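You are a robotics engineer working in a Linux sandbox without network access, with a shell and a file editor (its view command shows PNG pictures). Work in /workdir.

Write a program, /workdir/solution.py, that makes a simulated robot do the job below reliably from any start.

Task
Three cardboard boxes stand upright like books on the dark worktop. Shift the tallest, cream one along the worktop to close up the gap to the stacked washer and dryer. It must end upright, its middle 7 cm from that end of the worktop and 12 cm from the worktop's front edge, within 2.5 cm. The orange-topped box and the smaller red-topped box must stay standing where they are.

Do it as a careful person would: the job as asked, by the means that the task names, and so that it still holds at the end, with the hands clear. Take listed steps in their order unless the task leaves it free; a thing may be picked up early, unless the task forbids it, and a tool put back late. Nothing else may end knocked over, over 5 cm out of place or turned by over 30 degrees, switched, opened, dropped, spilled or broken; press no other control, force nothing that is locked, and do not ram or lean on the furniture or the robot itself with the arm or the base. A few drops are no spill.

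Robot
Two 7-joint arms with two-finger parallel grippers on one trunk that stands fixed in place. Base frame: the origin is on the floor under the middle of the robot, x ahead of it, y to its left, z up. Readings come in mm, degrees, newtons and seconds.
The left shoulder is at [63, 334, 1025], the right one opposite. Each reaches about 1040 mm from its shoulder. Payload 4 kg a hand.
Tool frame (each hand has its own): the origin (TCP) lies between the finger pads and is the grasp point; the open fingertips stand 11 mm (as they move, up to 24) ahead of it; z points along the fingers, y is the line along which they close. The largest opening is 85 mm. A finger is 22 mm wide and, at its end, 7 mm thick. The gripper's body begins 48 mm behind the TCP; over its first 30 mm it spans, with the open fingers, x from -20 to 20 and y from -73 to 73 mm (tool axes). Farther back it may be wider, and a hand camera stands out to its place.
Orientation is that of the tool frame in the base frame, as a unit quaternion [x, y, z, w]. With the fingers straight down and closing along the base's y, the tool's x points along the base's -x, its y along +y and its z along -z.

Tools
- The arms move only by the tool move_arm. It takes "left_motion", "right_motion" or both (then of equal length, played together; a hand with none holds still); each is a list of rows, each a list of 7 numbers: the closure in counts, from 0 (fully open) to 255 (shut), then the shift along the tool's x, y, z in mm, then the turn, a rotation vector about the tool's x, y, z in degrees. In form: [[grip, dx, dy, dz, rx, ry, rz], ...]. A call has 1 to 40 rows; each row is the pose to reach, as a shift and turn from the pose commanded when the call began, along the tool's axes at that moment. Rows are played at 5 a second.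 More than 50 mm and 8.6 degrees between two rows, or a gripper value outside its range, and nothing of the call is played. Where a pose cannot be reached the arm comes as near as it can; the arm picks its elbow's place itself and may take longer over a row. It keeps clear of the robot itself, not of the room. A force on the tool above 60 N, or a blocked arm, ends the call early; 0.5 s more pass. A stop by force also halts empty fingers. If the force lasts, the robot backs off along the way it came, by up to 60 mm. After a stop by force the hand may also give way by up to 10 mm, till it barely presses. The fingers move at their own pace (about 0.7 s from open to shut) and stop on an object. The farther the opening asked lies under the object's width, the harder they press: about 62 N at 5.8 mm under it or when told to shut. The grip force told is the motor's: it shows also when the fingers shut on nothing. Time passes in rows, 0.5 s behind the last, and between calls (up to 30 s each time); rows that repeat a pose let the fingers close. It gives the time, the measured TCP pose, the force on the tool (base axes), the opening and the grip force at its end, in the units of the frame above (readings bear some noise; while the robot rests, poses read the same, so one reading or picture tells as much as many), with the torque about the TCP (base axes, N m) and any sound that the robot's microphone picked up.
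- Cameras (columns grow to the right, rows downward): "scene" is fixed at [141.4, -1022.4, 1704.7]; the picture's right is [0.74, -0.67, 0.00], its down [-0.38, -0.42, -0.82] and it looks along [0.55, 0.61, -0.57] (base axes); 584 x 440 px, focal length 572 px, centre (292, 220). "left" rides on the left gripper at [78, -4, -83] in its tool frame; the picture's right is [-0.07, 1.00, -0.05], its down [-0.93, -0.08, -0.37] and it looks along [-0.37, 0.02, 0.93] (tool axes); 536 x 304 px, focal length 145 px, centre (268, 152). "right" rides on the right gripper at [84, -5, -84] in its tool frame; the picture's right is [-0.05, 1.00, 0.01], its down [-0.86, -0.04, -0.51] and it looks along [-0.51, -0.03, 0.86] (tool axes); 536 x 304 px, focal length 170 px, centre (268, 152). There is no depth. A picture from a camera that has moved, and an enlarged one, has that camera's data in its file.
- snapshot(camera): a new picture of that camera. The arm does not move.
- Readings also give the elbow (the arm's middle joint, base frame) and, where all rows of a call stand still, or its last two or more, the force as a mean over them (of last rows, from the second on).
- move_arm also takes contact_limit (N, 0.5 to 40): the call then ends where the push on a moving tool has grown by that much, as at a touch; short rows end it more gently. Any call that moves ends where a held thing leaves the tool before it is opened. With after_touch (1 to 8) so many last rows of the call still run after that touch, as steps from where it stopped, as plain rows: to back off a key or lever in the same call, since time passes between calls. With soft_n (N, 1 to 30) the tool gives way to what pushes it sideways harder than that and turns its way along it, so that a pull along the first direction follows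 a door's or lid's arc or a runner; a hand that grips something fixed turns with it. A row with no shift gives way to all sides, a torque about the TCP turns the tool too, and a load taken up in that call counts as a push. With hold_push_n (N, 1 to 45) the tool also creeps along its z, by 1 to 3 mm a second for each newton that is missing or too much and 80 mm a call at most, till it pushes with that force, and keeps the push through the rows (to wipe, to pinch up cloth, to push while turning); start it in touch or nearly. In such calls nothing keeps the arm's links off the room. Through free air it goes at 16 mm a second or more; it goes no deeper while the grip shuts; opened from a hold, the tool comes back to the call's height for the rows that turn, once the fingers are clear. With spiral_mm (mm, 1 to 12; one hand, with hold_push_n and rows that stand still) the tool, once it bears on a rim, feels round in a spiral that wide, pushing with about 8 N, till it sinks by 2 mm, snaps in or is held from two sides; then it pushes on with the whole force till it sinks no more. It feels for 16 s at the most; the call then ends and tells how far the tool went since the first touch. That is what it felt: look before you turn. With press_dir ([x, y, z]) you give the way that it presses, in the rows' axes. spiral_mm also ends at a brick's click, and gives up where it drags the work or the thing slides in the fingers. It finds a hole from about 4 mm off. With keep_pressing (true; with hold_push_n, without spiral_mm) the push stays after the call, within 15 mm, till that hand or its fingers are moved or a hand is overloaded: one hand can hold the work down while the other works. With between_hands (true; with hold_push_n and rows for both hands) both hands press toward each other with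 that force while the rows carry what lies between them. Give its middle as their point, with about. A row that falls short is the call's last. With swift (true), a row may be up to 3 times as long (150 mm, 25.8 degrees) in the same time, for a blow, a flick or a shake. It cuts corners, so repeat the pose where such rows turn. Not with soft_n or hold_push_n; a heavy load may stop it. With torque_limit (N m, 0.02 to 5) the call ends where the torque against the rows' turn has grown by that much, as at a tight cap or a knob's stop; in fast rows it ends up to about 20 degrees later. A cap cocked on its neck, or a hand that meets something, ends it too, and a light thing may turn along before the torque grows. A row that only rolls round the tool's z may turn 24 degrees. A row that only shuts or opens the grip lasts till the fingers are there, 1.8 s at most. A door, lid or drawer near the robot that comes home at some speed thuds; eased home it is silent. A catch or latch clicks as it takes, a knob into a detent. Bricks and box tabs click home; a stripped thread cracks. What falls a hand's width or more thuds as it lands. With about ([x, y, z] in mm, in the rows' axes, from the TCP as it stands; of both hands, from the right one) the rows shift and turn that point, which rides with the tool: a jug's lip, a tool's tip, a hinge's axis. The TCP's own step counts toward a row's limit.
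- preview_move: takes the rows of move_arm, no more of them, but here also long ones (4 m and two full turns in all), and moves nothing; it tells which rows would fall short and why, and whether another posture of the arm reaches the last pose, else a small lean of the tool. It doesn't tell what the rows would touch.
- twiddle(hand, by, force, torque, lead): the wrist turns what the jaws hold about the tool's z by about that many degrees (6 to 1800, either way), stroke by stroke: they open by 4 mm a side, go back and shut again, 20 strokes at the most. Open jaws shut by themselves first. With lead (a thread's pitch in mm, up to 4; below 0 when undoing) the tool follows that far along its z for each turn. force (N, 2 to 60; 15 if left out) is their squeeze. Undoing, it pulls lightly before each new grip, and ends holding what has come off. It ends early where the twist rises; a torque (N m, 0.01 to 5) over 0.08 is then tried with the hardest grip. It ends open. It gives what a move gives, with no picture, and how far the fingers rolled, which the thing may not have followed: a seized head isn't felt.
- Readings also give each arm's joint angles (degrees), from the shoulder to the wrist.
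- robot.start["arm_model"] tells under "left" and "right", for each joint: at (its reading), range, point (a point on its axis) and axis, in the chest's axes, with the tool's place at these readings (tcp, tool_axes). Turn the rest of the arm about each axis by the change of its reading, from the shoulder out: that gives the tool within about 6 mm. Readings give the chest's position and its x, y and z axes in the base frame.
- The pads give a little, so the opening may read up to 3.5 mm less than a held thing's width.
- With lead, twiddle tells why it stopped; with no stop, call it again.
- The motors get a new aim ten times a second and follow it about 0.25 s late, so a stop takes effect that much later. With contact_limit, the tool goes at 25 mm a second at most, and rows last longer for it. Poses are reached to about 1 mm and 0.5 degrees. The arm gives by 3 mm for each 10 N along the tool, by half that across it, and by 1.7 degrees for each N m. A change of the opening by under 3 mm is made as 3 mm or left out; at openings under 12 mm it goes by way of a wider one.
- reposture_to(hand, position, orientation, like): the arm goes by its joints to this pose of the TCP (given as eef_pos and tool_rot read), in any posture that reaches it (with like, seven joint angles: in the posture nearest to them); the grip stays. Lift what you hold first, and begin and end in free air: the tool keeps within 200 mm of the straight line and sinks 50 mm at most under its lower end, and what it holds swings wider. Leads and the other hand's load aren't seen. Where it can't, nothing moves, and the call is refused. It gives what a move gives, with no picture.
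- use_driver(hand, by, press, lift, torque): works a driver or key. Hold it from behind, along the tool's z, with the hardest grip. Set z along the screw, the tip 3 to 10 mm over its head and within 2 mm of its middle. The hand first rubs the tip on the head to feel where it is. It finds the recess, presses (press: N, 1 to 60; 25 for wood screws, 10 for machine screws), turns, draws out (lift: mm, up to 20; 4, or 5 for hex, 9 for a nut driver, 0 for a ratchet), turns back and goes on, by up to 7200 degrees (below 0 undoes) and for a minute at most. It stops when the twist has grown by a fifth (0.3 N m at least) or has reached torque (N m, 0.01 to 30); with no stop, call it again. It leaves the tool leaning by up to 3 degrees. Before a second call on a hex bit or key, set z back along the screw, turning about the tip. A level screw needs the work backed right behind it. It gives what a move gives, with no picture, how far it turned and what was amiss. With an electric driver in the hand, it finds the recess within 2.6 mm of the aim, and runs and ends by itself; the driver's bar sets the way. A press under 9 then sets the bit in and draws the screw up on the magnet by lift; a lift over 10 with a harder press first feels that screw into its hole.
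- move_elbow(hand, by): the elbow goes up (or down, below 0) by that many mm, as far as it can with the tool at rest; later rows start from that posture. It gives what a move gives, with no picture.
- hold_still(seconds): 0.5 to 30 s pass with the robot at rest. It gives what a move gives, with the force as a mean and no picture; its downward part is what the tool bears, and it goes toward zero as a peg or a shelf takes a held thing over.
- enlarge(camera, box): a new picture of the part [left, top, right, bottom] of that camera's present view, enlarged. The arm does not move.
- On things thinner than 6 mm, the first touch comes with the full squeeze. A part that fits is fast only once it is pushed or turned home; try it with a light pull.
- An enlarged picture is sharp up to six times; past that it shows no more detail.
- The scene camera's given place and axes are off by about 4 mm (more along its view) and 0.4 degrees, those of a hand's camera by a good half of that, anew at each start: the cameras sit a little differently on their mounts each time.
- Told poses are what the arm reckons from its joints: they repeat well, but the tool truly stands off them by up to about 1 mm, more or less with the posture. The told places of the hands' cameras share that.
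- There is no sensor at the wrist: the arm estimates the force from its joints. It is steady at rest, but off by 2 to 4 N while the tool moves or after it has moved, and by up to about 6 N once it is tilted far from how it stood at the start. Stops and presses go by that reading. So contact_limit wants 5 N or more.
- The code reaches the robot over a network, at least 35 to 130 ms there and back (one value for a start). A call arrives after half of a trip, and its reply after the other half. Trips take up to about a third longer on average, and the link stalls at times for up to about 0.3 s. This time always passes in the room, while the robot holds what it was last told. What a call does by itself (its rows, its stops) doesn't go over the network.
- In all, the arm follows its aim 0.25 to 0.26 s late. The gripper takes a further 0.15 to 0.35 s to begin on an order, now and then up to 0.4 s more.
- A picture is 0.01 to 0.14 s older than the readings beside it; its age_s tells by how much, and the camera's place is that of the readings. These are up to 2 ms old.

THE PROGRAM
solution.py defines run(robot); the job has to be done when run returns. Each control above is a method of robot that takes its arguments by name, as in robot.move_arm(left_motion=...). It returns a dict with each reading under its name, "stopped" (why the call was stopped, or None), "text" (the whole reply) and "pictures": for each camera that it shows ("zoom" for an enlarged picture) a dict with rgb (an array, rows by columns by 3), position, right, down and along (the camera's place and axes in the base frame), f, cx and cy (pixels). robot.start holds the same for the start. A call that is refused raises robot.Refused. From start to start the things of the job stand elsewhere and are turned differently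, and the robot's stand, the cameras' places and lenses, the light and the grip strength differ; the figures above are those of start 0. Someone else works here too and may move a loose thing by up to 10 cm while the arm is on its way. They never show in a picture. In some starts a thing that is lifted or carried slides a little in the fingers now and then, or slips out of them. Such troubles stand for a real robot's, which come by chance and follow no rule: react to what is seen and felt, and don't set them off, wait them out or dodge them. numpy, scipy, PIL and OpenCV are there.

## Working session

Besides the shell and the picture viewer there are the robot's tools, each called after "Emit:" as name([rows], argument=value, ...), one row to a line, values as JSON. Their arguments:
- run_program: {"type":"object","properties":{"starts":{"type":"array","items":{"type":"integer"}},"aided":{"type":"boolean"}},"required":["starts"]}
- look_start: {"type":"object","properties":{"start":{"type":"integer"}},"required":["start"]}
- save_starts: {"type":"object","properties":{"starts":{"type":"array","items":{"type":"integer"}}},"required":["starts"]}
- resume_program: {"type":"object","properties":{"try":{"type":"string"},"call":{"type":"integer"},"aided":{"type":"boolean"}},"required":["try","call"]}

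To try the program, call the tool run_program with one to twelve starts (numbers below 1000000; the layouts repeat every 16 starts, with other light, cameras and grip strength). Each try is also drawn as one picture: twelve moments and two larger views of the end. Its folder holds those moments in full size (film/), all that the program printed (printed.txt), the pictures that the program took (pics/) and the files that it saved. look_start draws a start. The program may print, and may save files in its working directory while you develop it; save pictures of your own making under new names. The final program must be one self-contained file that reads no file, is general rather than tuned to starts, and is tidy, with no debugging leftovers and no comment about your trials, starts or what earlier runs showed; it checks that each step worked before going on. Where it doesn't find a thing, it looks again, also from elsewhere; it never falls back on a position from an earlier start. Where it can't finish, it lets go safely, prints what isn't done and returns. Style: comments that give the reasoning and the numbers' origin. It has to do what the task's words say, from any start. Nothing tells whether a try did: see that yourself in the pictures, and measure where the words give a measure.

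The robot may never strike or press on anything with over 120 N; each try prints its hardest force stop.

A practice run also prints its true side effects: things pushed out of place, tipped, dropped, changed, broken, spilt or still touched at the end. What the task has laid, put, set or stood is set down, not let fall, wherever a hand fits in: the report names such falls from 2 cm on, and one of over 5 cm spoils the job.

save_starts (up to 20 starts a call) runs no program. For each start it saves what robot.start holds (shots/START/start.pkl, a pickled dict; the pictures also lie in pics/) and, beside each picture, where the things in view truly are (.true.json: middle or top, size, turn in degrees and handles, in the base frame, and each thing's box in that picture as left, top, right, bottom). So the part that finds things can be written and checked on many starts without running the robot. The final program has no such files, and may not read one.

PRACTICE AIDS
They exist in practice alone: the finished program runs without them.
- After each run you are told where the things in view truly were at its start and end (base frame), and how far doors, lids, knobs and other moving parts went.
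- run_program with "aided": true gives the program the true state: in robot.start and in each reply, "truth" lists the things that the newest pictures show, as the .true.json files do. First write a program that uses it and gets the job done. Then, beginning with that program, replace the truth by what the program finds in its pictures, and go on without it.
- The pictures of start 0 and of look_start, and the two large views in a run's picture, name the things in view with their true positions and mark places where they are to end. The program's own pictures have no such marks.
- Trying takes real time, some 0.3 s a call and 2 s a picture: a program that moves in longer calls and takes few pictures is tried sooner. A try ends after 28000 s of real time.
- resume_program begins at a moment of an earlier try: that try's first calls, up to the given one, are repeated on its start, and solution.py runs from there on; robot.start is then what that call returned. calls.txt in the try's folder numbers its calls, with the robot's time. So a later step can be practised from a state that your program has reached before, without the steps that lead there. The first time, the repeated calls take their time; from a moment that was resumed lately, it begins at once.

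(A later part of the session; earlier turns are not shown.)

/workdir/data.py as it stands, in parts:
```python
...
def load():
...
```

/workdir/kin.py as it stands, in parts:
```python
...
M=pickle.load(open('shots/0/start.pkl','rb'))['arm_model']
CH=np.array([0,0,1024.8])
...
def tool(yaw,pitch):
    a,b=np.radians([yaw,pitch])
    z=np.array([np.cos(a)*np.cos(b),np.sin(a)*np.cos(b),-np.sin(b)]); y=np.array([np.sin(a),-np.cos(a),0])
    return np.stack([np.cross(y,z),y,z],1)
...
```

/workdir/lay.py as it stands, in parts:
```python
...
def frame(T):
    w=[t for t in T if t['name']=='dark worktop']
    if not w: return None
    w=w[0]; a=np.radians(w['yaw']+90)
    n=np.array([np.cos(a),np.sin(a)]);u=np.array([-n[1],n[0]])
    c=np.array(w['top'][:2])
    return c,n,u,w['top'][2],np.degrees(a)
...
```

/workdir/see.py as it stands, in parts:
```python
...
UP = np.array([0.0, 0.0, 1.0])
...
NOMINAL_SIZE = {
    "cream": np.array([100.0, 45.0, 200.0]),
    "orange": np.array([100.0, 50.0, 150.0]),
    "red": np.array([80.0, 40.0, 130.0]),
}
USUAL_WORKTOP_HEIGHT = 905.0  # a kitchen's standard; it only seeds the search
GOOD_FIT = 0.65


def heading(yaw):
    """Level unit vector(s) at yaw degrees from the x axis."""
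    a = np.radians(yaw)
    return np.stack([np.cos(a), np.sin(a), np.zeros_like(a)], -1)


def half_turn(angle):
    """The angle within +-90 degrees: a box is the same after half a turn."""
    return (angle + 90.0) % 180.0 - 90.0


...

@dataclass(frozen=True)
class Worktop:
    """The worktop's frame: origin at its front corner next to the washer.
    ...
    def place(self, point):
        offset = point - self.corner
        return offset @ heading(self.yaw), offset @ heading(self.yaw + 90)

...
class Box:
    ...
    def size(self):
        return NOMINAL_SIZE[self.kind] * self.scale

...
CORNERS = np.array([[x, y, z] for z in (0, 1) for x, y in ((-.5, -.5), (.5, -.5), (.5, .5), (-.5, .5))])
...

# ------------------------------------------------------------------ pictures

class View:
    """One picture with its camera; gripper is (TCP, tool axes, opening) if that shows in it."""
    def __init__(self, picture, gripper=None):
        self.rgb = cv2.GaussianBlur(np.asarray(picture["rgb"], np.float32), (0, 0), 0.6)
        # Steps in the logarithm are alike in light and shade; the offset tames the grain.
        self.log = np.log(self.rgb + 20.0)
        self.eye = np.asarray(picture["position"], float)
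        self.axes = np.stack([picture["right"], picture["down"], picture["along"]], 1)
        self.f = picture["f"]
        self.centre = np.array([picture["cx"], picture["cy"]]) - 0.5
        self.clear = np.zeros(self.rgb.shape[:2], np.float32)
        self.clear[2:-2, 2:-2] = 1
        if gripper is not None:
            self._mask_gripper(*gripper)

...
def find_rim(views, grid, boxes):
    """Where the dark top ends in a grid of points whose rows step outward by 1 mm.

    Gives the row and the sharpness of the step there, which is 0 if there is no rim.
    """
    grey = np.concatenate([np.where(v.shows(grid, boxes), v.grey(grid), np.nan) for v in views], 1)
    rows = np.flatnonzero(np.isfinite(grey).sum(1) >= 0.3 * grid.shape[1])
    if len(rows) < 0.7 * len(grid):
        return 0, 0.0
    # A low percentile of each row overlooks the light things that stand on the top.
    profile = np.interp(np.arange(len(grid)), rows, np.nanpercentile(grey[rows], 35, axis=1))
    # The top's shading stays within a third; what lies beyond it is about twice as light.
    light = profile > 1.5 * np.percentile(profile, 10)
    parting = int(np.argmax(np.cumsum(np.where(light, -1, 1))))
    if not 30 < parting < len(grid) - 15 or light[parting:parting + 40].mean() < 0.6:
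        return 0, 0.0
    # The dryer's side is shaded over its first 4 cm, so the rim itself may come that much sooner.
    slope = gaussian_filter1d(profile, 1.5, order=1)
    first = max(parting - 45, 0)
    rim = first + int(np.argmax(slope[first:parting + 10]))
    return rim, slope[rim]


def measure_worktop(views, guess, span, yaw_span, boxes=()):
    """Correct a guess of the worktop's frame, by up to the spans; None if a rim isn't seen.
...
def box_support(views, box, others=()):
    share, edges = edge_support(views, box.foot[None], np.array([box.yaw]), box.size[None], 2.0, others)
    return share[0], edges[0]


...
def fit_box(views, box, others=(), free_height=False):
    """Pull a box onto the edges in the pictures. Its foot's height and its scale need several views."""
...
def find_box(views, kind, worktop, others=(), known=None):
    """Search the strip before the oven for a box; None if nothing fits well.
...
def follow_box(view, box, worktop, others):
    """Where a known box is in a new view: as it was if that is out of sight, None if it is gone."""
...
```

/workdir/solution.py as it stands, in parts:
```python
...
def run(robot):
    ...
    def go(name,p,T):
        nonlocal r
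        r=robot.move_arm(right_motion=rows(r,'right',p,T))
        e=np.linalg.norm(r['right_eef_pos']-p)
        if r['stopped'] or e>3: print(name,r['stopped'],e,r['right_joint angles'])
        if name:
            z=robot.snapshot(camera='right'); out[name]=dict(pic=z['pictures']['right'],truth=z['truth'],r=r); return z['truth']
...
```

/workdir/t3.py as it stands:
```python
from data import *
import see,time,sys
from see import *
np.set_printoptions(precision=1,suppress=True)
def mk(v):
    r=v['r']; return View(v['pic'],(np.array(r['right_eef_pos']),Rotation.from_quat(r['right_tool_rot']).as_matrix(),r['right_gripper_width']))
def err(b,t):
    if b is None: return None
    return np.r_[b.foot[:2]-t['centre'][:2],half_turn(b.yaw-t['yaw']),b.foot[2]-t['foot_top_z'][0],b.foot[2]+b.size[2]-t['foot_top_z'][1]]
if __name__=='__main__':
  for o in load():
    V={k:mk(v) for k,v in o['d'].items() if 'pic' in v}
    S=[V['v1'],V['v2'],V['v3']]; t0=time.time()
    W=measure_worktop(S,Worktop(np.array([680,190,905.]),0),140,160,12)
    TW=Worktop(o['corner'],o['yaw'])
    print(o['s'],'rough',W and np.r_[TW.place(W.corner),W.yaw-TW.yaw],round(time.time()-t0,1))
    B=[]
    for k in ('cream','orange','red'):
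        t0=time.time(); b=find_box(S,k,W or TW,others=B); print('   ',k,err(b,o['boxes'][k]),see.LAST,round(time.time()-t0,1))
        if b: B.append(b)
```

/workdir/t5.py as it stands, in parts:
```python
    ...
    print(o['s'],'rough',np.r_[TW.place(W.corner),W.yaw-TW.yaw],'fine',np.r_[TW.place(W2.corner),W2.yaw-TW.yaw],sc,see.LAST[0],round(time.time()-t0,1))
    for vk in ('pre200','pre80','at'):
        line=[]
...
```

```bash
cd /workdir; python3 - <<'E'
s=open('see.py').read()
s=s.replace("""    slope = gaussian_filter1d(profile, 1.5, order=1)
""","""    rise = np.gradient(grey, axis=0)
    slope = gaussian_filter1d(np.nansum(rise, 1) / np.maximum(np.isfinite(rise).sum(1), 0.3 * grid.shape[1]), 1.5)
""")
open('see.py','w').write(s)
E
sed -i "s/for vk in ('pre200','pre80','at')/for vk in ()/" t5.py; python3 t5.py
cat > act.py <<'E'


# ------------------------------------------------------------------ the route

def rectangle_gap(points, middle, turn, size):
    """Distance from points to a rectangle, below 0 inside; places are complex, depth + 1j * along."""
    local = (points - middle) * np.exp(-1j * np.radians(turn))
    x, y = np.abs(local.real) - size[0] / 2, np.abs(local.imag) - size[1] / 2
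    return np.hypot(np.maximum(x, 0), np.maximum(y, 0)) + np.minimum(np.maximum(x, y), 0)


def clearance(poses, cream, others, worktop):
    """Least gap to anything of the cream box and the hand on it, for poses (depth, along, turn).

    The hand rides above the other boxes, so only the dryer is in its way.
    """
    middle, turn = (poses[..., 0] + 1j * poses[..., 1])[..., None], poses[..., 2:]
    spin = np.exp(1j * np.radians(turn))
    width, thickness, _ = cream.size
    sides = middle + spin * np.array([complex(x * width, y * thickness)
                                      for x in np.linspace(-0.5, 0.5, 4) for y in (-0.5, 0.5)])
    hand = middle + spin * (GRIP_INSET - width / 2 + HAND_OUTLINE)
    gaps = [OVEN_DEPTH - sides.real, DRYER_GAP - sides.imag, DRYER_GAP - hand.imag,
            np.maximum(KNOB_DEPTH - sides.real, sides.imag - KNOB_ALONG)]
    for box in others:
        depth, along, its_turn = worktop.pose(box)
        corners = (CORNERS[:4, :2] * box.size[:2]) @ [1, 1j] * np.exp(1j * np.radians(its_turn))
        gaps += [rectangle_gap(sides, complex(depth, along), its_turn, box.size),
                 rectangle_gap(complex(depth, along) + corners, middle, turn, cream.size)]
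    return np.concatenate(gaps, -1).min(-1)


def plan_route(start, cream, others, worktop):
    """Poses (depth, along, turn), about 5 mm apart, that take the cream box from start to the goal.

    It is the shortest way on a grid whose steps cost more in a narrow gap and
    where the box's middle nears the front edge, at which it would not stand.
    """
    steps = np.array([5.0, 5.0, 6.0])
    low = np.minimum([-30, start[1] - 60, -24], np.minimum(start, GOAL - 20))
    high = np.maximum([235, GOAL[1] + 20, 24], start)
    ticks = [g + s * np.arange(np.floor((a - g) / s), np.ceil((b - g) / s) + 1)
             for g, s, a, b in zip(GOAL, steps, low, high)]
    poses = np.stack(np.meshgrid(*ticks, indexing="ij"), -1)
    gap = clearance(poses, cream, others, worktop)

    def unease(room):
        return 40 * np.clip(1 - room / 45, 0, 1.2) ** 3

    cost = (1 + unease(gap) + unease(poses[..., 0] + 5) + 1000 * (gap < LEAST_GAP)).ravel()
    node = np.arange(gap.size).reshape(gap.shape)
    rows, columns, weights = [], [], []
    for move in ((1, 0, 0), (0, 1, 0), (1, 1, 0), (1, -1, 0), (0, 0, 1)):
        a, b = (node[tuple(slice(max(0, s * m), n + min(0, s * m)) for m, n in zip(move, node.shape))].ravel()
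                for s in (-1, 1))
        rows.append(a)
        columns.append(b)
        weights.append((cost[a] + cost[b]) / 2 * np.linalg.norm(move * steps))
    graph = csr_matrix((np.concatenate(weights), (np.concatenate(rows), np.concatenate(columns))),
                       shape=(gap.size, gap.size))
    poses, gap = poses.reshape(-1, 3), gap.ravel()
    first = np.argmin(np.linalg.norm((poses - start) / steps, axis=1))
    total, previous = dijkstra(graph, directed=False, indices=first, return_predecessors=True)

    # It ends right on the goal and square to the dryer, unless a box crowds that place.
    miss = np.linalg.norm((poses - GOAL)[:, :2], axis=1)
    chain = [np.argmin(np.where(miss < 16, total + 30 * miss + 15 * np.abs(poses[:, 2]), np.inf))]
    while chain[-1] != first:
        chain.append(previous[chain[-1]])
    if gap[chain].min() < min(LEAST_GAP, gap[first]) - 2:
        raise Trouble("there is no clear way along the worktop")
    route = np.vstack([start] * 4 + [poses[chain[::-1]]] + [poses[chain[0]]] * 4)
    return gaussian_filter1d(route, 1.5, axis=0, mode="nearest")


# -------------------------------------------------------------------- the arm

def tool_axes(yaw, pitch):
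    """Fingers pointing along yaw and pitch degrees down, closing level, the camera on top."""
    z = heading(yaw) * np.cos(np.radians(pitch)) - UP * np.sin(np.radians(pitch))
    y = heading(yaw - 90.0)
    return np.stack([np.cross(y, z), y, z], 1)


class Arm:
    """One arm, moved to poses (TCP, tool axes) in the base frame."""

    def __init__(self, robot, side):
        self.robot, self.side = robot, side
        self.reading = robot.start
        self.aim = self.pose  # rows count from the commanded pose, not from the measured one
        self.asked_opening = FULL_OPENING

    @property
    def pose(self):
        return (np.array(self.reading[f"{self.side}_eef_pos"], float),
                Rotation.from_quat(self.reading[f"{self.side}_tool_rot"]).as_matrix())

    @property
    def opening(self):
        return self.reading[f"{self.side}_gripper_width"]

    @property
    def squeeze(self):
        return self.reading[f"{self.side}_gripper_force"]

    def _arrive(self, reading, aim):
        """Take in a move's readings and tell whether it got there."""
        self.reading = reading
        position, axes = self.pose
        turn = np.degrees(Rotation.from_matrix(axes.T @ aim[1]).magnitude())
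        arrived = not reading["stopped"] and np.linalg.norm(position - aim[0]) < 5 and turn < 2.5
        self.aim = aim if arrived else self.pose
        print('   mv',self.side[0],reading['clock'],position,(position-aim[0]).round(1),round(turn,2),'F',reading[self.side+'_force'],'w',self.opening,self.squeeze,np.round(reading[self.side+'_joint angles']),reading['stopped'] or '',[l for l in reading['text'].split('\n') if not l.startswith(('left','right','chest','clock'))] or '') #DBG
        return arrived

    def move(self, poses, **limits):
        """Go through the poses in straight lines; tells whether the last was reached."""
        course = [self.aim]
        for position, axes in poses:
            origin, origin_axes = course[-1]
            turn = Rotation.from_matrix(origin_axes.T @ axes).as_rotvec(degrees=True)
            count = 1 + int(max(np.linalg.norm(position - origin) / 35, np.linalg.norm(turn) / 7))
            course += [(origin + t * (position - origin),
                        origin_axes @ Rotation.from_rotvec(t * turn, degrees=True).as_matrix())
                       for t in np.arange(1, count + 1) / count]
        counts = float(np.clip(255 * (1 - self.asked_opening / FULL_OPENING), 0, 255))
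        for first in range(1, len(course), 40):
            part, (origin, origin_axes) = course[first:first + 40], self.aim
            rows = [[counts, *((position - origin) @ origin_axes).tolist(),
                     *Rotation.from_matrix(origin_axes.T @ axes).as_rotvec(degrees=True).tolist()]
                    for position, axes in part]
            if not self._arrive(self.robot.move_arm(**{f"{self.side}_motion": rows}, **limits), part[-1]):
                return False
        return True

    def go(self, *poses):
        """A move through free air, which has to succeed."""
        if not self.move(poses):
            raise Trouble(f"the {self.side} arm did not get where it was sent ({self.reading['stopped']})")

    def repose(self, pose, like):
        reading = self.robot.reposture_to(hand=self.side, position=pose[0].tolist(), like=like,
                                          orientation=Rotation.from_matrix(pose[1]).as_quat().tolist())
        if not self._arrive(reading, pose):
            raise Trouble(f"the {self.side} arm did not reach its working posture")

    def set_opening(self, opening):
        self.asked_opening = opening
        self.move([self.aim] * 3)

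    def view(self):
        picture = self.robot.snapshot(camera=self.side)["pictures"][self.side]
        return View(picture, (*self.pose, self.opening))

    def looking(self, eye, yaw, pitch):
        """The pose that puts the hand's camera at eye, looking along yaw and pitch degrees down."""
        camera = self.robot.start["pictures"][self.side]
        start_axes = Rotation.from_quat(self.robot.start[f"{self.side}_tool_rot"]).as_matrix()
        mount = (np.asarray(camera["position"]) - self.robot.start[f"{self.side}_eef_pos"]) @ start_axes
        along = np.asarray(camera["along"]) @ start_axes
        axes = tool_axes(yaw, pitch - np.degrees(np.arctan2(-along[0], along[2])))
        return np.asarray(eye, float) - axes @ mount, axes


# -------------------------------------------------------------------- the job

class Job:
    def __init__(self, robot):
        self.robot = robot
        self.arm = Arm(robot, "right")  # the left one would have to reach round the dryer
        self.worktop = None
        self.boxes = {}
        self.trail = []  # while the fingers are about the box: the hand's poses since they came there

    @property
    def cream(self):
        return self.boxes["cream"]

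    def others(self, kind="cream"):
        return [box for box in self.boxes.values() if box.kind != kind]

    def do(self):
        left = Arm(self.robot, "left")
        left.go((LEFT_PARK, left.aim[1]))
        self.arm.repose(self.arm.looking([400, -330, 1330], 0.0, 62), WORKING_POSTURE)
        self.survey()
        for _ in range(8):
            if not self.face_box():
                self.survey()
            elif self.miss() < NEAR_ENOUGH:
                break
            else:
                if self.take_hold():
                    self.slide()
                self.let_go()
        else:
            if not self.face_box() or self.miss() > TOLERANCE - 5:
                raise Trouble("it is not at its place after eight goes")
        depth, along, _ = self.worktop.pose(self.cream)
        print(f"Done: the cream box stands {-along:.0f} mm from the worktop's end "
              f"and {depth:.0f} mm from its front edge.")

    def miss(self):
        return np.linalg.norm((self.worktop.pose(self.cream) - GOAL)[:2])

    def survey(self):
        """Find the three boxes and the worktop's corner, from other places if need be."""
        for x, z, pitch, stations in SURVEYS:
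            views = []
            for y in stations:
                self.arm.go(self.arm.looking([x, y, z], 0.0, pitch))
                views.append(self.arm.view())
            rough = self.worktop or measure_worktop(views, FIRST_GUESS, 140, 12)
            if rough is None:
                continue
            self.boxes = {}
            for kind in NOMINAL_SIZE:  # the tallest first, as it may hide parts of the others
                box = find_box(views, kind, rough, self.others(kind))
                print('find',box,LAST) #DBG
                if box is not None:
                    self.boxes[kind] = box
            if len(self.boxes) == len(NOMINAL_SIZE):
                self.worktop = self.worktop or self.measure_corner(rough)
                print('rough',rough,'fine',self.worktop) #DBG
                if self.worktop is not None:
                    return
        raise Trouble("the worktop's corner and the three boxes were not all found")

    def measure_corner(self, rough):
        """Look straight down on the corner; the boxes' feet tell the worktop's height."""
        # From the front the slab's lower edge was seen, which seems 2 cm nearer than the upper.
        corner = rough.point(20, 0)
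        corner[2] = np.median([box.foot[2] for box in self.boxes.values()])
        guess = Worktop(corner, rough.yaw)
        self.arm.go(self.arm.looking(guess.point(0, -200, 415), guess.yaw + 10, 82))
        return measure_worktop([self.arm.view()], guess, 30, 3, self.boxes.values())

    def look(self, kinds=tuple(NOMINAL_SIZE)):
        """Bring these boxes up to date from a new picture; gives that, or None if one is lost."""
        view = self.arm.view()
        for kind in kinds:
            box = follow_box(view, self.boxes[kind], self.worktop, self.others(kind))
            print('   look',kind,box and (box.foot.round(1),round(float(box.yaw),1)),LASTF) #DBG
            if box is None:
                return None
            self.boxes[kind] = box
        return view

    def grip_yaw(self):
        """The hand comes from the front, or from the right if the box stands side on."""
        return half_turn(self.cream.yaw - 30) + 30

    def grip_pose(self, back=0.0):
        """The hand on the cream box's upper front corner, or that far short of it."""
        width, _, height = self.cream.size
        axes = tool_axes(self.grip_yaw(), GRIP_PITCH)
        point = self.cream.foot + heading(self.grip_yaw()) * (GRIP_INSET - width / 2) + UP * (height - GRIP_DROP)
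        return point - back * axes[:, 2], axes

    def face_box(self, back=STAND_OFF):
        """Stand before the cream box, following it if it is moved; False if a box is lost."""
        for _ in range(4):
            self.arm.go(self.grip_pose(back))
            if self.look() is None:
                return False
            if np.linalg.norm(self.grip_pose(back)[0] - self.arm.aim[0]) < 25:
                return True
        return False

    def take_hold(self):
        """Grip the box, with a look just short of it and one more before the fingers shut."""
        for back, leeway in ((LAST_LOOK, 15), (0, 8)):
            if back == 0:
                self.trail = [self.grip_pose()]
            self.arm.go(self.grip_pose(LAST_LOOK), self.grip_pose(back))
            if self.look() is None or np.linalg.norm(self.grip_pose(back)[0] - self.arm.aim[0]) > leeway:
                return False
        # 2 mm under its thickness give some 30 N: firm, yet well short of what the jaws can do to a carton.
        self.arm.set_opening(self.cream.size[1] + 7)
        for under in (2, 5):
            self.arm.set_opening(self.cream.size[1] - under)
            if self.holding():
                return True
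        return False

    def holding(self):
        return self.arm.squeeze > 15 and abs(self.arm.opening - self.cream.size[1]) < 7

    def slide(self):
        """Slide the held box toward the goal in short legs, looking after each.

        It ends early at a touch, at a slip or when a box is lost from sight.
        """
        position, axes = self.arm.aim
        yaw = np.degrees(np.arctan2(axes[1, 2], axes[0, 2]))
        in_hand = (self.cream.foot - position) @ axes
        height = self.cream.foot[2] - self.worktop.corner[2] + SKIM

        def hand_pose(depth, along, turn):
            turned = tool_axes(self.worktop.yaw + turn, GRIP_PITCH)
            return self.worktop.point(depth, along, height) - turned @ in_hand, turned

        here = np.array([*self.worktop.place(self.cream.foot), yaw - self.worktop.yaw])
        for _ in range(30):
            route = plan_route(here, self.cream, self.others(), self.worktop)
            last = len(route) <= LEG + 6
            leg = route if last else route[:LEG]
            print('leg',leg[0].round(1),leg[-1].round(1),'gap',clearance(route,self.cream,self.others(),self.worktop).min().round(1),'depth',route[:,0].min().round(),route[:,0].max().round()) #DBG
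            poses = [hand_pose(*pose) for pose in leg[::-2][::-1]]
            arrived = self.arm.move(poses, contact_limit=TOUCH)
            position, axes = self.arm.aim
            passed = np.argmin([np.linalg.norm(position - pose[0]) for pose in poses])
            self.trail += poses[:passed] + [self.arm.aim]
            foot = position + axes @ in_hand
            foot[2] = self.cream.foot[2]
            self.boxes["cream"] = replace(self.cream, foot=foot, yaw=np.degrees(np.arctan2(axes[1, 2], axes[0, 2])))
            if last or not arrived or not self.holding():
                return
            view = self.look(("orange", "red"))
            if view is None:
                return
            seen = fit_box([view], replace(self.cream, foot=foot + UP * SKIM))
            print('   inhand',((seen.foot-foot)@np.stack([heading(seen.yaw),heading(seen.yaw+90)],1)).round(1),box_support([view],seen)) #DBG
            if np.linalg.norm((seen.foot - foot)[:2]) > 6 or box_support([view], seen)[0] < 0.7:
                return
            here = leg[-1]

    def let_go(self):
        """Stand the box on the worktop, open the fingers and draw them out along their own line."""
        if not self.trail:
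            return
        trail, self.trail = self.trail, []
        if len(trail) > 1 and self.holding():
            position, axes = self.arm.aim
            self.arm.move([(np.array([*position[:2], trail[0][0][2]]), axes)], contact_limit=6)
        if self.arm.asked_opening < FULL_OPENING:
            self.arm.set_opening(self.cream.size[1] + 26)
        position, axes = self.arm.aim
        self.arm.go((position - LAST_LOOK * axes[:, 2], axes))
        self.arm.asked_opening = FULL_OPENING
        self.arm.go((position - STAND_OFF * axes[:, 2], axes))


def run(robot):
    job = Job(robot)
    try:
        job.do()
    except (Trouble, robot.Refused) as trouble:
        print(f"Not done: the cream box has not been shifted to the washer, because {trouble}.")
        try:
            job.let_go()
        except (Trouble, robot.Refused) as further:
            print(f"The hand could not be drawn clear either: {further}.")
E
python3 - <<'E'
s=open('see.py').read()
s=s.replace("USUAL_WORKTOP_HEIGHT = 905.0  # a kitchen's standard; it only seeds the search\n",'''GOAL = np.array([120.0, -70.0, 0.0])
TOLERANCE = 25.0
NEAR_ENOUGH = 9.0
OVEN_DEPTH = 272.0
KNOB_DEPTH, KNOB_ALONG = 245.0, -540.0
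DRYER_GAP = 25.0
LEAST_GAP = 8.0
FULL_OPENING = 85.0
GRIP_PITCH = 30.0
GRIP_INSET, GRIP_DROP = 28.0, 22.0
HAND_OUTLINE = np.array([-30 + 70j, -80 + 70j])
STAND_OFF, LAST_LOOK = 190.0, 75.0
SKIM = 2.0
LEG = 20
TOUCH = 14.0
LEFT_PARK = np.array([330.0, 480.0, 1180.0])
WORKING_POSTURE = [0, 0, 0, 90, 0, 45, 0]
SURVEYS = [(450, 1330, 62, (-600, -330, -60)), (480, 1360, 66, (-700, -450, -200, 0)), (420, 1300, 58, (-520, -270, -20))]
''').replace("GOOD_FIT = 0.65\n",'''GOOD_FIT = 0.65


class Trouble(Exception):
    """The job can't go on; the message says why."""
''').replace("@dataclass(frozen=True)\nclass Box","FIRST_GUESS = Worktop(np.array([680.0, 190.0, 905.0]), 0.0)\n\n\n@dataclass(frozen=True)\nclass Box")
open('see.py','w').write(s)
E
cat > dbg.py <<'E'


_run = run
def run(robot):
    import pickle
    np.set_printoptions(precision=1, suppress=True, linewidth=200)
    log = []
    def view(self):
        z = self.robot.snapshot(camera=self.side)
        log.append(dict(pic=z['pictures'][self.side], truth=z.get('truth'), r={k: v for k, v in self.reading.items() if k not in ('pictures', 'truth')}))
        print(' VIEW', len(log) - 1, [(t['centre'], t['yaw'], t['tilt']) for t in z.get('truth', []) if t['name'] == 'household box'])
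        return View(z['pictures'][self.side], (*self.pose, self.opening))
    Arm.view = view
    try: _run(robot)
    finally:
        pickle.dump(log, open('log.pkl', 'wb'))
E
cat see.py act.py > dev.py; cat dev.py dbg.py > solution.py
```

```text
0 rough [-18.6  -5.7  -0.1] fine [-5.6 -4.7  0.4] [0.85, 0.94, 0.93] 7387 6.0
1 rough [-18.7  27.9  -0. ] fine [-5.7 -1.1 -0. ] [0.88, 0.91, 0.92] 17309 7.1
2 rough [-28.3  -3.5   0.3] fine [-8.3 -1.4  0.3] [0.87, 0.95, 0.88] 3647 5.5
3 rough [-19.8  28.3   0.4] fine [-5.6 -2.6  0.4] [0.87, 0.94, 0.93] 19423 6.6
4 rough [-16.4   8.   -0.4] fine [-6.4  1.9  0.4] [0.87, 0.95, 0.91] 19207 6.2
5 rough [-27.1  -1.1   0.3] fine [-6.1 -1.   0.1] [0.93, 0.91, 0.94] 6446 6.0
6 rough [-23.1  -3.6   0.3] fine [-5.1  0.5  0.3] [0.86, 0.93, 0.92] 3266 6.2
7 rough [-20.8  14.3  -0.2] fine [-2.8 -1.8 -0.2] [0.83, 0.89, 0.93] 2348 5.4
8 rough [-28.   -7.2   0.1] fine [-3.  -2.2  0.1] [0.89, 0.91, 0.91] 24514 6.7
9 rough [-21.6  -3.1   0.2] fine [-4.6 -2.   0.4] [0.87, 0.89, 0.91] 12598 6.6
10 rough [-29.6  -6.2   0.6] fine [-5.6 -1.1 -0.6] [0.82, 0.94, 0.94] 7607 6.1
11 rough [-34.9  -2.8   0.6] fine [-6.9 -0.5  0.6] [0.9, 0.89, 0.92] 14456 6.4
13 rough [-25.   -4.9   0.5] fine [-9.1 -2.8  0.5] [0.84, 0.92, 0.92] 18978 7.8
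```

Emit:
run_program(starts=[12,14], aided=true)

```text
start 12: the program ran to its end; ended at 136 s after 92 calls; force stops 0; side effects: none; picture: runs/007_start12/film.png
truly, at the start (base frame, mm): household box middle [731.0, -369.0, 1000.0], turned -8.0 degrees; dark worktop top [768.0, -276.0, 906.0], turned -88.0 degrees; household box middle [674.0, 60.0, 977.0], turned -32.0 degrees; household box middle [810.0, -680.0, 967.0], turned -135.0 degrees; washing machine power button middle [615.0, 310.0, 838.0], slid to -0.0 (shut 0.0, open 3.0); washing machine start button middle [615.0, 310.0, 791.0], slid to -0.0 (shut 0.0, open 3.0)
truly, at the end (base frame, mm): household box middle [731.0, -367.0, 1000.0], turned -7.0 degrees; dark worktop top [768.0, -276.0, 906.0], turned -88.0 degrees; household box middle [674.0, 60.0, 977.0], turned -32.0 degrees; household box middle [810.0, -680.0, 967.0], turned -135.0 degrees; mini oven function dial middle [898.0, -315.0, 1123.0], turned to 0.0 degrees (shut 0.0, open 140.0); mini oven temperature dial middle [898.0, -315.0, 1218.0], turned to 0.0 degrees (shut 0.0, open 240.0); tumble dryer door middle [620.0, 578.0, 1382.0], turned to 0.0 degrees (shut 0.0, open 115.0); mini oven timer dial middle [898.0, -315.0, 1027.0], turned to 0.0 degrees (shut 0.0, open 240.0); tumble dryer condenser door middle [616.0, 690.0, 993.0], turned to 0.0 degrees (shut 0.0, open 110.0)
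truly, parts that move: washing machine power button slides from 0 (shut) to 3 (open) mm: -0 at the start, -0 to -0 on the way, -0 at the end; washing machine start button slides from 0 (shut) to 3 (open) mm: -0 at the start, -0 to -0 on the way, -0 at the end; tumble dryer door turns from 0 (shut) to 115 (open) degrees: 0 at the start, 0 to 0 on the way, 0 at the end; tumble dryer condenser door turns from 0 (shut) to 110 (open) degrees: 0 at the start, 0 to 0 on the way, 0 at the end; mini oven temperature dial turns from 0 (shut) to 240 (open) degrees: 0 at the start, 0 to 0 on the way, 0 at the end; mini oven function dial turns from 0 (shut) to 140 (open) degrees: 0 at the start, 0 to 0 on the way, 0 at the end; mini oven door turns from 0 (shut) to 86 (open) degrees: 0 at the start, 0 to 0 on the way, 0 at the end; mini oven timer dial turns from 0 (shut) to 240 (open) degrees: 0 at the start, 0 to 0 on the way, 0 at the end
 0), ([810.0, -680.0, 967.0], -135.0, 0)]
   look cream (array([ 736.1, -367.8,  899.1]), -7.4) (0.95, 6.3)
   look orange (array([676.6,  59.3, 898.4]), -27.9) (0.93, 5.9)
   look red (array([ 816. , -681.3,  901.4]), 43.7) (0.98, 6.3)
   mv r 124.2 [ 652.3 -357.1 1103.2] [-0.3 -0.1 -0.5] 0.37 F [-1.7, 0.1, -1.4] w 85.2 0.1 [-130.  -19. -114.  114.   72.  -16.  -83.]  
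 VIEW 24 [([730.0, -367.0, 1000.0], -8.0, 0), ([674.0, 60.0, 977.0], -32.0, 0), ([810.0, -680.0, 967.0], -135.0, 0)]
   look cream (array([ 735.8, -367.5,  899.1]), -7.2) (0.95, 6.3)
   look orange (array([676.6,  59.3, 898.4]), -27.9) (0.71, 2.8)
   look red (array([ 816.7, -682.9,  901.4]), 42.2) (0.95, 6.9)
   mv r 126.0 [ 717.  -365.9 1066.2] [ 0.3 -0.8 -0. ] 0.28 F [0.9, 0.1, 0.5] w 85.2 0.0 [-141.  -32. -118.  107.   66.  -26.  -85.]  
 VIEW 25 [([730.0, -367.0, 1000.0], -8.0, 0), ([674.0, 60.0, 977.0], -32.0, 0), ([810.0, -680.0, 967.0], -135.0, 0)]
   look cream (array([ 735.8, -367.5,  899.1]), -7.2) (1.0, 3.0)
   look orange (array([676.6,  59.3, 898.4]), -27.9) (0.74, 1.3)
   look red (array([ 816.3, -681.8,  901.4]), 44.2) (0.86, 5.4)
   mv r 128.5 [ 716.1 -365.5 1066.2] [-0.6 -0.4 -0. ] 0.18 F [-0.6, 0.0, 0.7] w 52.8 40.1 [-141.  -32. -118.  107.   66.  -26.  -84.]  
   mv r 130.1 [ 716.2 -365.2 1066.3] [-0.5 -0.1  0.1] 0.26 F [-0.9, 0.9, 0.7] w 52.0 84.3 [-141.  -32. -118.  107.   66.  -26.  -85.]  
   mv r 131.2 [ 716.2 -365.2 1066.3] [-0.5 -0.1  0.1] 0.26 F [-1.7, 1.1, 0.7] w 52.0 83.8 [-141.  -32. -118.  107.   66.  -26.  -85.]  
   mv r 133.0 [ 716.2 -365.3 1066.3] [-0.5 -0.2  0.1] 0.26 F [-0.4, -0.6, 0.1] w 68.4 0.0 [-141.  -32. -118.  107.   66.  -26.  -85.]  
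   mv r 134.1 [ 652.5 -356.4 1103.7] [ 0.3  0.6 -0. ] 0.14 F [1.6, 1.6, -0.5] w 68.4 0.1 [-130.  -19. -113.  114.   73.  -17.  -84.]  
   mv r 135.5 [ 553.1 -344.  1161.5] [-0.3  0.5  0.3] 0.14 F [1.7, 0.4, -0.9] w 85.2 0.0 [-118.   12. -128.  120.   75.   21.  -76.]  
   mv r 136.3 [ 553.3 -344.2 1161.5] [-0.1  0.3  0.3] 0.14 F [0.6, 0.4, -1.1] w 85.2 0.0 [-118.   12. -128.  120.   75.   21.  -75.]  
 VIEW 26 [([731.0, -367.0, 1000.0], -7.0, 0), ([674.0, 60.0, 977.0], -32.0, 0), ([810.0, -680.0, 967.0], -135.0, 0)]
   look cream (array([ 736.1, -367.4,  899.1]), -7.1) (0.95, 6.3)
   look orange (array([676.6,  59.3, 898.4]), -27.7) (0.93, 5.9)
   look red (array([ 816.5, -681.1,  901.4]), 44.3) (0.97, 6.3)
Not done: the cream box has not been shifted to the washer, because it is not at its place after eight goes.

start 14: the program ran to its end; ended at 79 s after 41 calls; force stops 0; side effects: none; picture: runs/007_start14/film.png
truly, at the start (base frame, mm): household box middle [771.0, -151.0, 1003.0], turned -24.0 degrees; dark worktop top [830.0, -332.0, 904.0], turned -91.0 degrees; household box middle [742.0, -7.0, 978.0], turned -139.0 degrees; household box middle [856.0, -541.0, 968.0], turned -122.0 degrees
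truly, at the end (base frame, mm): household box middle [822.0, 125.0, 1003.0], turned -1.0 degrees; dark worktop top [830.0, -332.0, 904.0], turned -91.0 degrees; household box middle [742.0, -7.0, 978.0], turned -139.0 degrees; household box middle [856.0, -541.0, 968.0], turned -122.0 degrees; washing machine power button middle [701.0, 259.0, 836.0], slid to -0.0 (shut 0.0, open 3.0); washing machine start button middle [701.0, 259.0, 789.0], slid to -0.0 (shut 0.0, open 3.0); mini oven door middle [981.0, -99.0, 1116.0], turned to 0.0 degrees (shut 0.0, open 86.0); tumble dryer door middle [717.0, 527.0, 1379.0], turned to 0.0 degrees (shut 0.0, open 115.0)
truly, parts that move: tumble dryer door turns from 0 (shut) to 115 (open) degrees: 0 at the start, 0 to 0 on the way, 0 at the end; mini oven door turns from 0 (shut) to 86 (open) degrees: 0 at the start, 0 to 0 on the way, 0 at the end; mini oven function dial turns from 0 (shut) to 140 (open) degrees: 0 at the start, 0 to 0 on the way, 0 at the end; mini oven timer dial turns from 0 (shut) to 240 (open) degrees: 0 at the start, 0 to 0 on the way, 0 at the end; mini oven temperature dial turns from 0 (shut) to 240 (open) degrees: 0 at the start, 0 to 0 on the way, 0 at the end; worktop drawer slides from 0 (shut) to 400 (open) mm: 0 at the start, 0 to 0 on the way, 0 at the end; mini oven rack slides from 0 (shut) to 140 (open) mm: 0 at the start, 0 to 0 on the way, 0 at the end; washing machine power button slides from 0 (shut) to 3 (open) mm: -0 at the start, -0 to -0 on the way, -0 at the end
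 0.17 F [1.8, -0.3, -2.3] w 85.2 0.1 [ 22.  51. -45.  54.  91.  60. -76.]  
 VIEW 10 [([886.0, 47.0, 1003.0], -1.0, 0), ([742.0, -7.0, 978.0], -139.0, 0), ([856.0, -541.0, 968.0], -122.0, 0)]
   look cream (array([887.4,  46.3, 901.5]), -0.7) (0.96, 6.3)
   look orange (array([742.8,  -8.5, 899.4]), 40.7) (0.84, 2.2)
   look red (array([ 854.8, -542. ,  907.3]), 57.0) (0.44, 1.2)
   mv r 63.7 [ 866.2   47.2 1078. ] [0.4 0.7 0. ] 0.21 F [1.1, -0.3, -0.8] w 85.2 0.0 [ 23.  61. -45.  39.  92.  56. -68.]  
 VIEW 11 [([886.0, 47.0, 1003.0], -1.0, 0), ([742.0, -7.0, 978.0], -139.0, 0), ([856.0, -541.0, 968.0], -122.0, 0)]
   look cream (array([887.4,  46.3, 901.5]), -0.7) (1.0, 3.0)
   look orange (array([742.8,  -8.5, 899.4]), 40.7) (0.0, 0.0)
   look red (array([ 854.8, -542. ,  907.3]), 57.0) (0.0, 0.0)
   mv r 66.4 [ 866.1   46.1 1077.5] [ 0.3 -0.4 -0.5] 0.21 F [2.3, -0.2, -1.4] w 59.2 1.1 [ 23.  61. -45.  39.  92.  56. -68.] stopped in row 3 (right hand): the held thing left the tool; the commanded pose is now the measured one ['stopped in row 3 (right hand): the held thing left the tool; the commanded pose is now the measured one']
   mv r 67.8 [ 866.2   46.2 1078.7] [0.1 0.1 1.2] 0.19 F [2.3, 1.2, 2.0] w 51.2 51.1 [ 23.  61. -45.  39.  92.  56. -68.]  
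leg [ 187.2 -147.9   -0.1] [120. -70.   0.] gap 25.0 depth 120.0 187.0
   mv r 73.2 [ 799.3  125.6 1079.5] [-0.3  0.5  0. ] 0.05 F [2.0, -1.9, -1.4] w 50.0 56.3 [ 33.  60. -42.  39.  92.  62. -74.]  
   mv r 74.0 [ 799.3  125.4 1079.6] [-0.3  0.3  1.6] 0.3 F [1.2, -0.9, 0.3] w 49.5 55.9 [ 33.  60. -42.  40.  92.  62. -75.]  
   mv r 75.7 [ 799.5  125.  1078.1] [-0.1 -0.1  0.1] 0.3 F [2.0, -1.2, 0.6] w 70.5 0.0 [ 33.  60. -42.  40.  92.  62. -75.]  
   mv r 76.9 [ 735.   125.8 1115.1] [ 0.4 -0.2 -0.4] 0.3 F [1.4, 0.3, -0.6] w 70.5 0.1 [ 33.  52. -44.  52.  92.  67. -81.]  
   mv r 78.4 [ 634.7  127.2 1173.2] [-0.4 -0.1  0.2] 0.3 F [1.5, 0.5, -0.2] w 85.2 0.0 [ 36.  42. -46.  61.  88.  76. -86.]  
   mv r 79.1 [ 635.   127.1 1173.2] [-0.  -0.4  0.2] 0.3 F [1.5, 0.3, -0.4] w 85.2 0.0 [ 36.  42. -46.  61.  88.  76. -85.]  
 VIEW 12 [([822.0, 125.0, 1003.0], -1.0, 0), ([742.0, -7.0, 978.0], -139.0, 0), ([856.0, -541.0, 968.0], -122.0, 0)]
   look cream (array([824. , 124. , 901.5]), -1.2) (0.96, 6.3)
   look orange (array([743.7, -10.1, 899.4]), 41.1) (0.99, 5.1)
   look red (array([ 854.6, -542.6,  907.3]), 57.5) (0.9, 4.2)
Done: the cream box stands 71 mm from the worktop's end and 123 mm from its front edge.
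```

```bash
cd /workdir; grep -v -E "look (orange|red)" runs/007_start14/printed.txt | cut -c1-210 | sed -n '9,42p' | sed 's/, (\[742.*//'; grep -E "mv r|find|rough" runs/007_start12/printed.txt | head -11 | cut -c1-190; python3 - <<'E'
import pickle,numpy as np
from PIL import Image
L=pickle.load(open('runs/007_start14/log.pkl','rb'))
I=[L[i]['pic']['rgb'][60:,118:418] for i in (6,7,8)]
Image.fromarray(np.hstack(I)).resize((1200,325),Image.LANCZOS).save('pics/b.png')
E
```

```text
find Box(kind='cream', foot=array([ 771.1, -152.1,  901.5]), yaw=np.float64(-23.58474553990554), scale=np.float64(0.9924190426229074)) (83822, [0.91, 0.91, 0.92, 0.91])
find Box(kind='orange', foot=array([744. ,  -7.6, 899.4]), yaw=np.float64(40.14896742492451), scale=np.float64(0.9940621498132121)) (10576, [0.93, 0.77, 0.77, 0.93])
find Box(kind='red', foot=array([ 852.4, -541.2,  907.3]), yaw=np.float64(55.728594661108254), scale=np.float64(0.972958995608684)) (25340, [0.89, 0.9, 0.89, 0.89])
   mv r 28.6 [ 667.1  -13.8 1205.8] [ 0.1  0.4 -0.9] 0.18 F [0.1, -0.2, -0.2] w 85.2 0.2 [ 18.  44. -63.  30.  62.  94. -34.]  
 VIEW 3 [([771.0, -151.0, 1003.0], -24.0, 0)
rough Worktop(corner=array([683.1, 192.9, 905. ]), yaw=np.float64(-1.0)) fine Worktop(corner=array([702.1, 196.6, 901.5]), yaw=np.float64(-0.75))
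   mv r 30.9 [ 600.   -78.3 1172.8] [-0.4 -0.7 -0.2] 0.13 F [3.1, 1.9, -0.4] w 85.2 0.0 [  21.   30.  -48.   82.   82.   87. -102.]  
 VIEW 4 [([771.0, -151.0, 1003.0], -24.0, 0)
   look cream (array([ 771.9, -152.7,  901.5]), -23.6) (0.95, 6.3)
   mv r 33.2 [ 692.7 -118.7 1115.2] [ 0.1 -0.7 -0.3] 0.19 F [1.4, 1.7, -1.9] w 85.2 0.0 [  14.   37.  -45.   81.   89.   77. -103.]  
 VIEW 5 [([771.0, -151.0, 1003.0], -24.0, 0)
   look cream (array([ 772.1, -152.2,  901.5]), -23.5) (0.96, 6.3)
   mv r 35.0 [ 752.5 -143.7 1078.4] [ 0.2 -0.1  0.4] 0.1 F [1.8, 0.8, -0.3] w 85.2 0.1 [  10.   43.  -43.   77.   94.   71. -102.]  
 VIEW 6 [([771.0, -151.0, 1003.0], -24.0, 0)
   look cream (array([ 772.1, -152.2,  901.5]), -23.5) (0.89, 3.5)
   mv r 37.9 [ 752.1 -143.3 1078.4] [-0.2  0.3  0.4] 0.15 F [1.0, 1.2, 0.0] w 52.8 4.2 [  11.   43.  -43.   77.   94.   71. -102.]  
   mv r 39.6 [ 751.8 -143.4 1079.2] [-0.5  0.2  1.2] 0.2 F [1.5, 2.2, 2.0] w 50.8 51.3 [  11.   43.  -43.   77.   94.   71. -102.]  
leg [  74.6 -347.9  -22.8] [ 130. -295.    0.] gap 25.0 depth 75.0 185.0
   mv r 44.2 [ 806.7  -99.6 1079.9] [ 0.1  0.2 -0.1] 0.27 F [0.5, -1.5, -0.1] w 49.5 55.4 [  2.  44. -47.  78.  98.  48. -88.]  
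 VIEW 7 [([829.0, -99.0, 1003.0], -1.0, 0)
   inhand [2.1 0.6] (np.float64(0.9885190740352919), np.float64(2.38))
leg [ 130. -295.    0.] [ 184.8 -220.     0. ] gap 25.0 depth 120.0 185.0
   mv r 49.5 [ 861.3  -24.4 1081. ] [-1.1  1.1  1. ] 0.25 F [1.6, -1.9, 1.3] w 48.0 36.5 [ 12.  55. -47.  55.  95.  52. -75.]  
 VIEW 8 [([886.0, -24.0, 1003.0], 0.0, 0)
   inhand [3.1 1.4] (np.float64(0.9343275255377187), np.float64(3.18))
leg [ 184.8 -220.     0. ] [ 181.6 -145.     0. ] gap 25.0 depth 120.0 185.0
   mv r 54.1 [ 859.6   48.3 1082.6] [-0.5 -1.2  2.6] 0.33 F [3.2, -3.1, 4.2] w 44.8 14.5 [ 23.  60. -45.  40.  92.  57. -68.]  
   mv r 56.7 [ 859.5   48.4 1082.7] [-0.6 -1.1  2.7] 0.33 F [2.3, -0.9, 0.2] w 70.5 0.1 [ 24.  60. -45.  40.  92.  57. -69.]  
   mv r 57.9 [ 795.3   49.4 1117.4] [ 0.1 -1.  -0.1] 0.21 F [1.8, 0.4, -0.1] w 70.5 0.1 [ 22.  51. -44.  54.  91.  60. -77.]  
   mv r 59.2 [ 695.3   51.4 1175.4] [-0.3 -0.3  0.4] 0.19 F [2.6, 0.0, -1.7] w 85.2 0.0 [ 23.  39. -48.  67.  88.  67. -82.]  
   mv r 60.0 [ 695.4   52.  1173.3] [-0.2  0.3  0.3] 0.16 F [1.2, 1.0, -0.6] w 85.2 0.0 [ 23.  39. -48.  67.  88.  67. -83.]  
 VIEW 9 [([886.0, 47.0, 1003.0], -1.0, 0)
   look cream (array([887.8,  45.7, 901.5]), -0.7) (0.96, 6.1)
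   mv r 62.1 [ 801.2   46.6 1115.6] [-0.1 -0.2  0.1] 0.17 F [1.8, -0.3, -2.3] w 85.2 0.1 [ 22.  51. -45.  54.  91.  60. -76.]  
   mv r 11.6 [ 420.5 -327.1 1214.4] [-0.3 -0.3 -0.4] 0.04 F [1.1, -2.0, -1.2] w 85.2 0.0 [  0. -30.  -0. 120.   0.  35.  -1.]  
   mv r 13.7 [ 470.7 -596.8 1214.8] [-0.1  0.  -0. ] 0.26 F [0.1, 1.2, 1.3] w 85.2 0.1 [ 44. -28.  72. 101.  -6.  40.  40.]  
   mv r 15.9 [ 471.  -327.3 1214.4] [ 0.2 -0.5 -0.4] 0.33 F [0.3, 0.2, 0.3] w 85.2 0.1 [  2. -22.   0. 116.   3.  30.  -3.]  
   mv r 18.2 [ 471.3  -56.9 1215. ] [ 0.5 -0.1  0.2] 0.41 F [0.4, -0.2, 1.1] w 85.2 0.1 [-49. -20. -82.  97.  20.  42. -51.]  
find Box(kind='cream', foot=array([ 737.1, -369.9,  899.1]), yaw=np.float64(-8.118138852482453), scale=np.float64(0.9457347988777675)) (53588, [0.87, 0.87, 0.87, 0.55])
find Box(kind='orange', foot=array([677. ,  59.9, 898.4]), yaw=np.float64(-31.444756987581446), scale=np.float64(0.942718191770175)) (33106, [0.89, 0.89, 0.89, 0.89])
find Box(kind='red', foot=array([ 817.1, -681.3,  901.4]), yaw=np.float64(43.17302034585159), scale=np.float64(0.9327973403734668)) (22727, [0.9, 0.9, 0.9, 0.9])
   mv r 27.8 [ 618.5   68.4 1199.1] [ 0.5 -0.2  0.4] 0.3 F [-2.2, 1.0, -2.1] w 85.2 0.1 [-119.  -38. -126.   44.  -23.   75.  -14.]  
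rough Worktop(corner=array([614.6, 268.9, 905. ]), yaw=np.float64(1.0)) fine Worktop(corner=array([621.2, 247.9, 899.1]), yaw=np.float64(1.5))
   mv r 31.1 [ 555.7 -343.5 1160.9] [ 0.6  0.4 -0.3] 0.31 F [-0.6, 1.0, -2.2] w 85.2 0.0 [-46. -10. -42. 120.   1.   7.  -9.]  
   mv r 34.8 [ 652.8 -359.4 1103. ] [-0.2  0.2 -0.7] 0.08 F [0.6, 1.9, -1.4] w 85.2 0.1 [-158.  -11. -150.  115.   32.   -6.  -36.]  
```

View /workdir/pics/b.png

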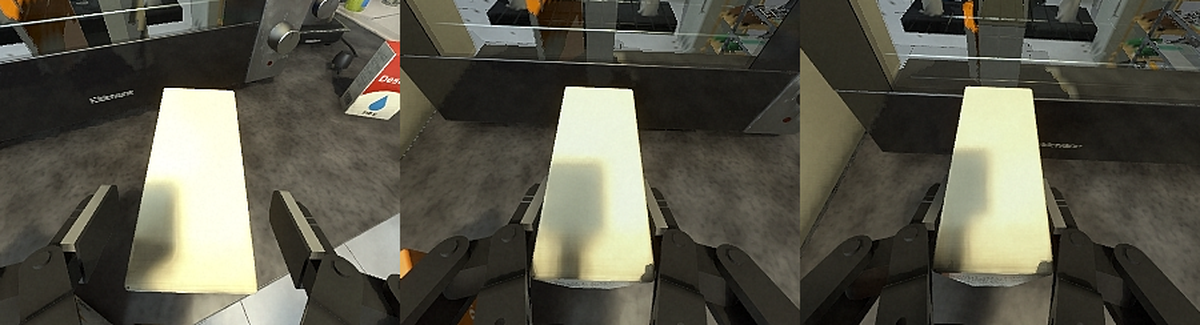

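```bash
cd /workdir
cat > drift.py <<'E'
from kin import *
import sys
m=M['right']; AX=np.array(m['axis']); PT=np.array(m['point']); AT=np.array(m['at']); RG=np.array(m['range'])
def fkj(q):
    A=np.eye(3); t=np.zeros(3); P=[];Z=[]
    Rs=R.from_rotvec(AX*np.radians(q-AT)[:,None]).as_matrix()
    for i in range(7):
        P.append(A@PT[i]+t); Z.append(A@AX[i]); t=t+A@(PT[i]-Rs[i]@PT[i]); A=A@Rs[i]
    p=A@m['tcp']+t; P=np.array(P);Z=np.array(Z)
    return p+CH,A@np.array(m['tool_axes']).T,np.vstack([np.cross(Z,p-P).T/1000,Z.T]),P+CH
def track(q,p,T,log):
    p0,T0,_,_=fkj(q); w=R.from_matrix(T0.T@T).as_rotvec(); n=int(np.linalg.norm(p-p0)/12)+2
    for k in range(1,n+1):
        pk=p0+(p-p0)*k/n; Tk=T0@R.from_rotvec(w*k/n).as_matrix()
        for it in range(3):
            a,A,J,P=fkj(q); e=np.r_[(pk-a)/1000,R.from_matrix(Tk@A.T).as_rotvec()]
            q=q+np.degrees(J.T@np.linalg.solve(J@J.T+1e-5*np.eye(6),e))
        log.append(np.r_[q,P[3]])
    return q
if __name__=='__main__':
    q=np.array([0,-30,0,120,0,35,-1.]); L=[]
    for p,y,pi in [((470.7,-596.8,1214.8),0,36),((471,-327,1214),0,36),((471,-57,1215),0,36),((618.5,68,1199),11,56),((555.7,-343.5,1161),-8,30),((652.8,-359,1103),-8,30)]:
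        q=track(q,np.array(p),tool(y,pi),L); print(q.round())
E
python3 drift.py; grep "mv r" runs/007_start14/printed.txt | head -4 | cut -c1-150
```

```text
[ 44. -27.  73. 100.  -6.  42.  40.]
[  4. -21.   2. 115.   4.  32.  -4.]
[-49. -15. -88.  96.  28.  46. -58.]
[-123.  -37. -135.   42.  -17.   76.  -16.]
[-40.  -9. -38. 120.  18.   8. -25.]
[-152.  -12. -144.  115.   34.   -6.  -41.]
   mv r 11.4 [ 406.6 -332.  1215.4] [ 0.3 -0.3 -0.1] 0.24 F [1.4, 0.2, 0.1] w 85.2 0.1 [ -2. -28.   0. 114.  -2.  45.   2.]  
   mv r 13.6 [ 456.5 -601.  1215.5] [0.2 0.7 0. ] 0.43 F [1.4, 1.5, 1.3] w 85.2 0.0 [ 40. -20.  77.  96. -15.  51.  48.]  
   mv r 15.8 [ 456.4 -332.1 1214.9] [ 0.1 -0.4 -0.6] 0.33 F [0.5, -0.9, 0.7] w 85.2 0.0 [  2. -21.   2. 111.   1.  41.  -1.]  
   mv r 18.4 [ 456.6  -61.2 1215.3] [ 0.3  0.5 -0.2] 0.21 F [1.3, 0.0, 0.7] w 85.2 0.0 [-12.   6. -77.  93.  54.  68. -77.]  
```

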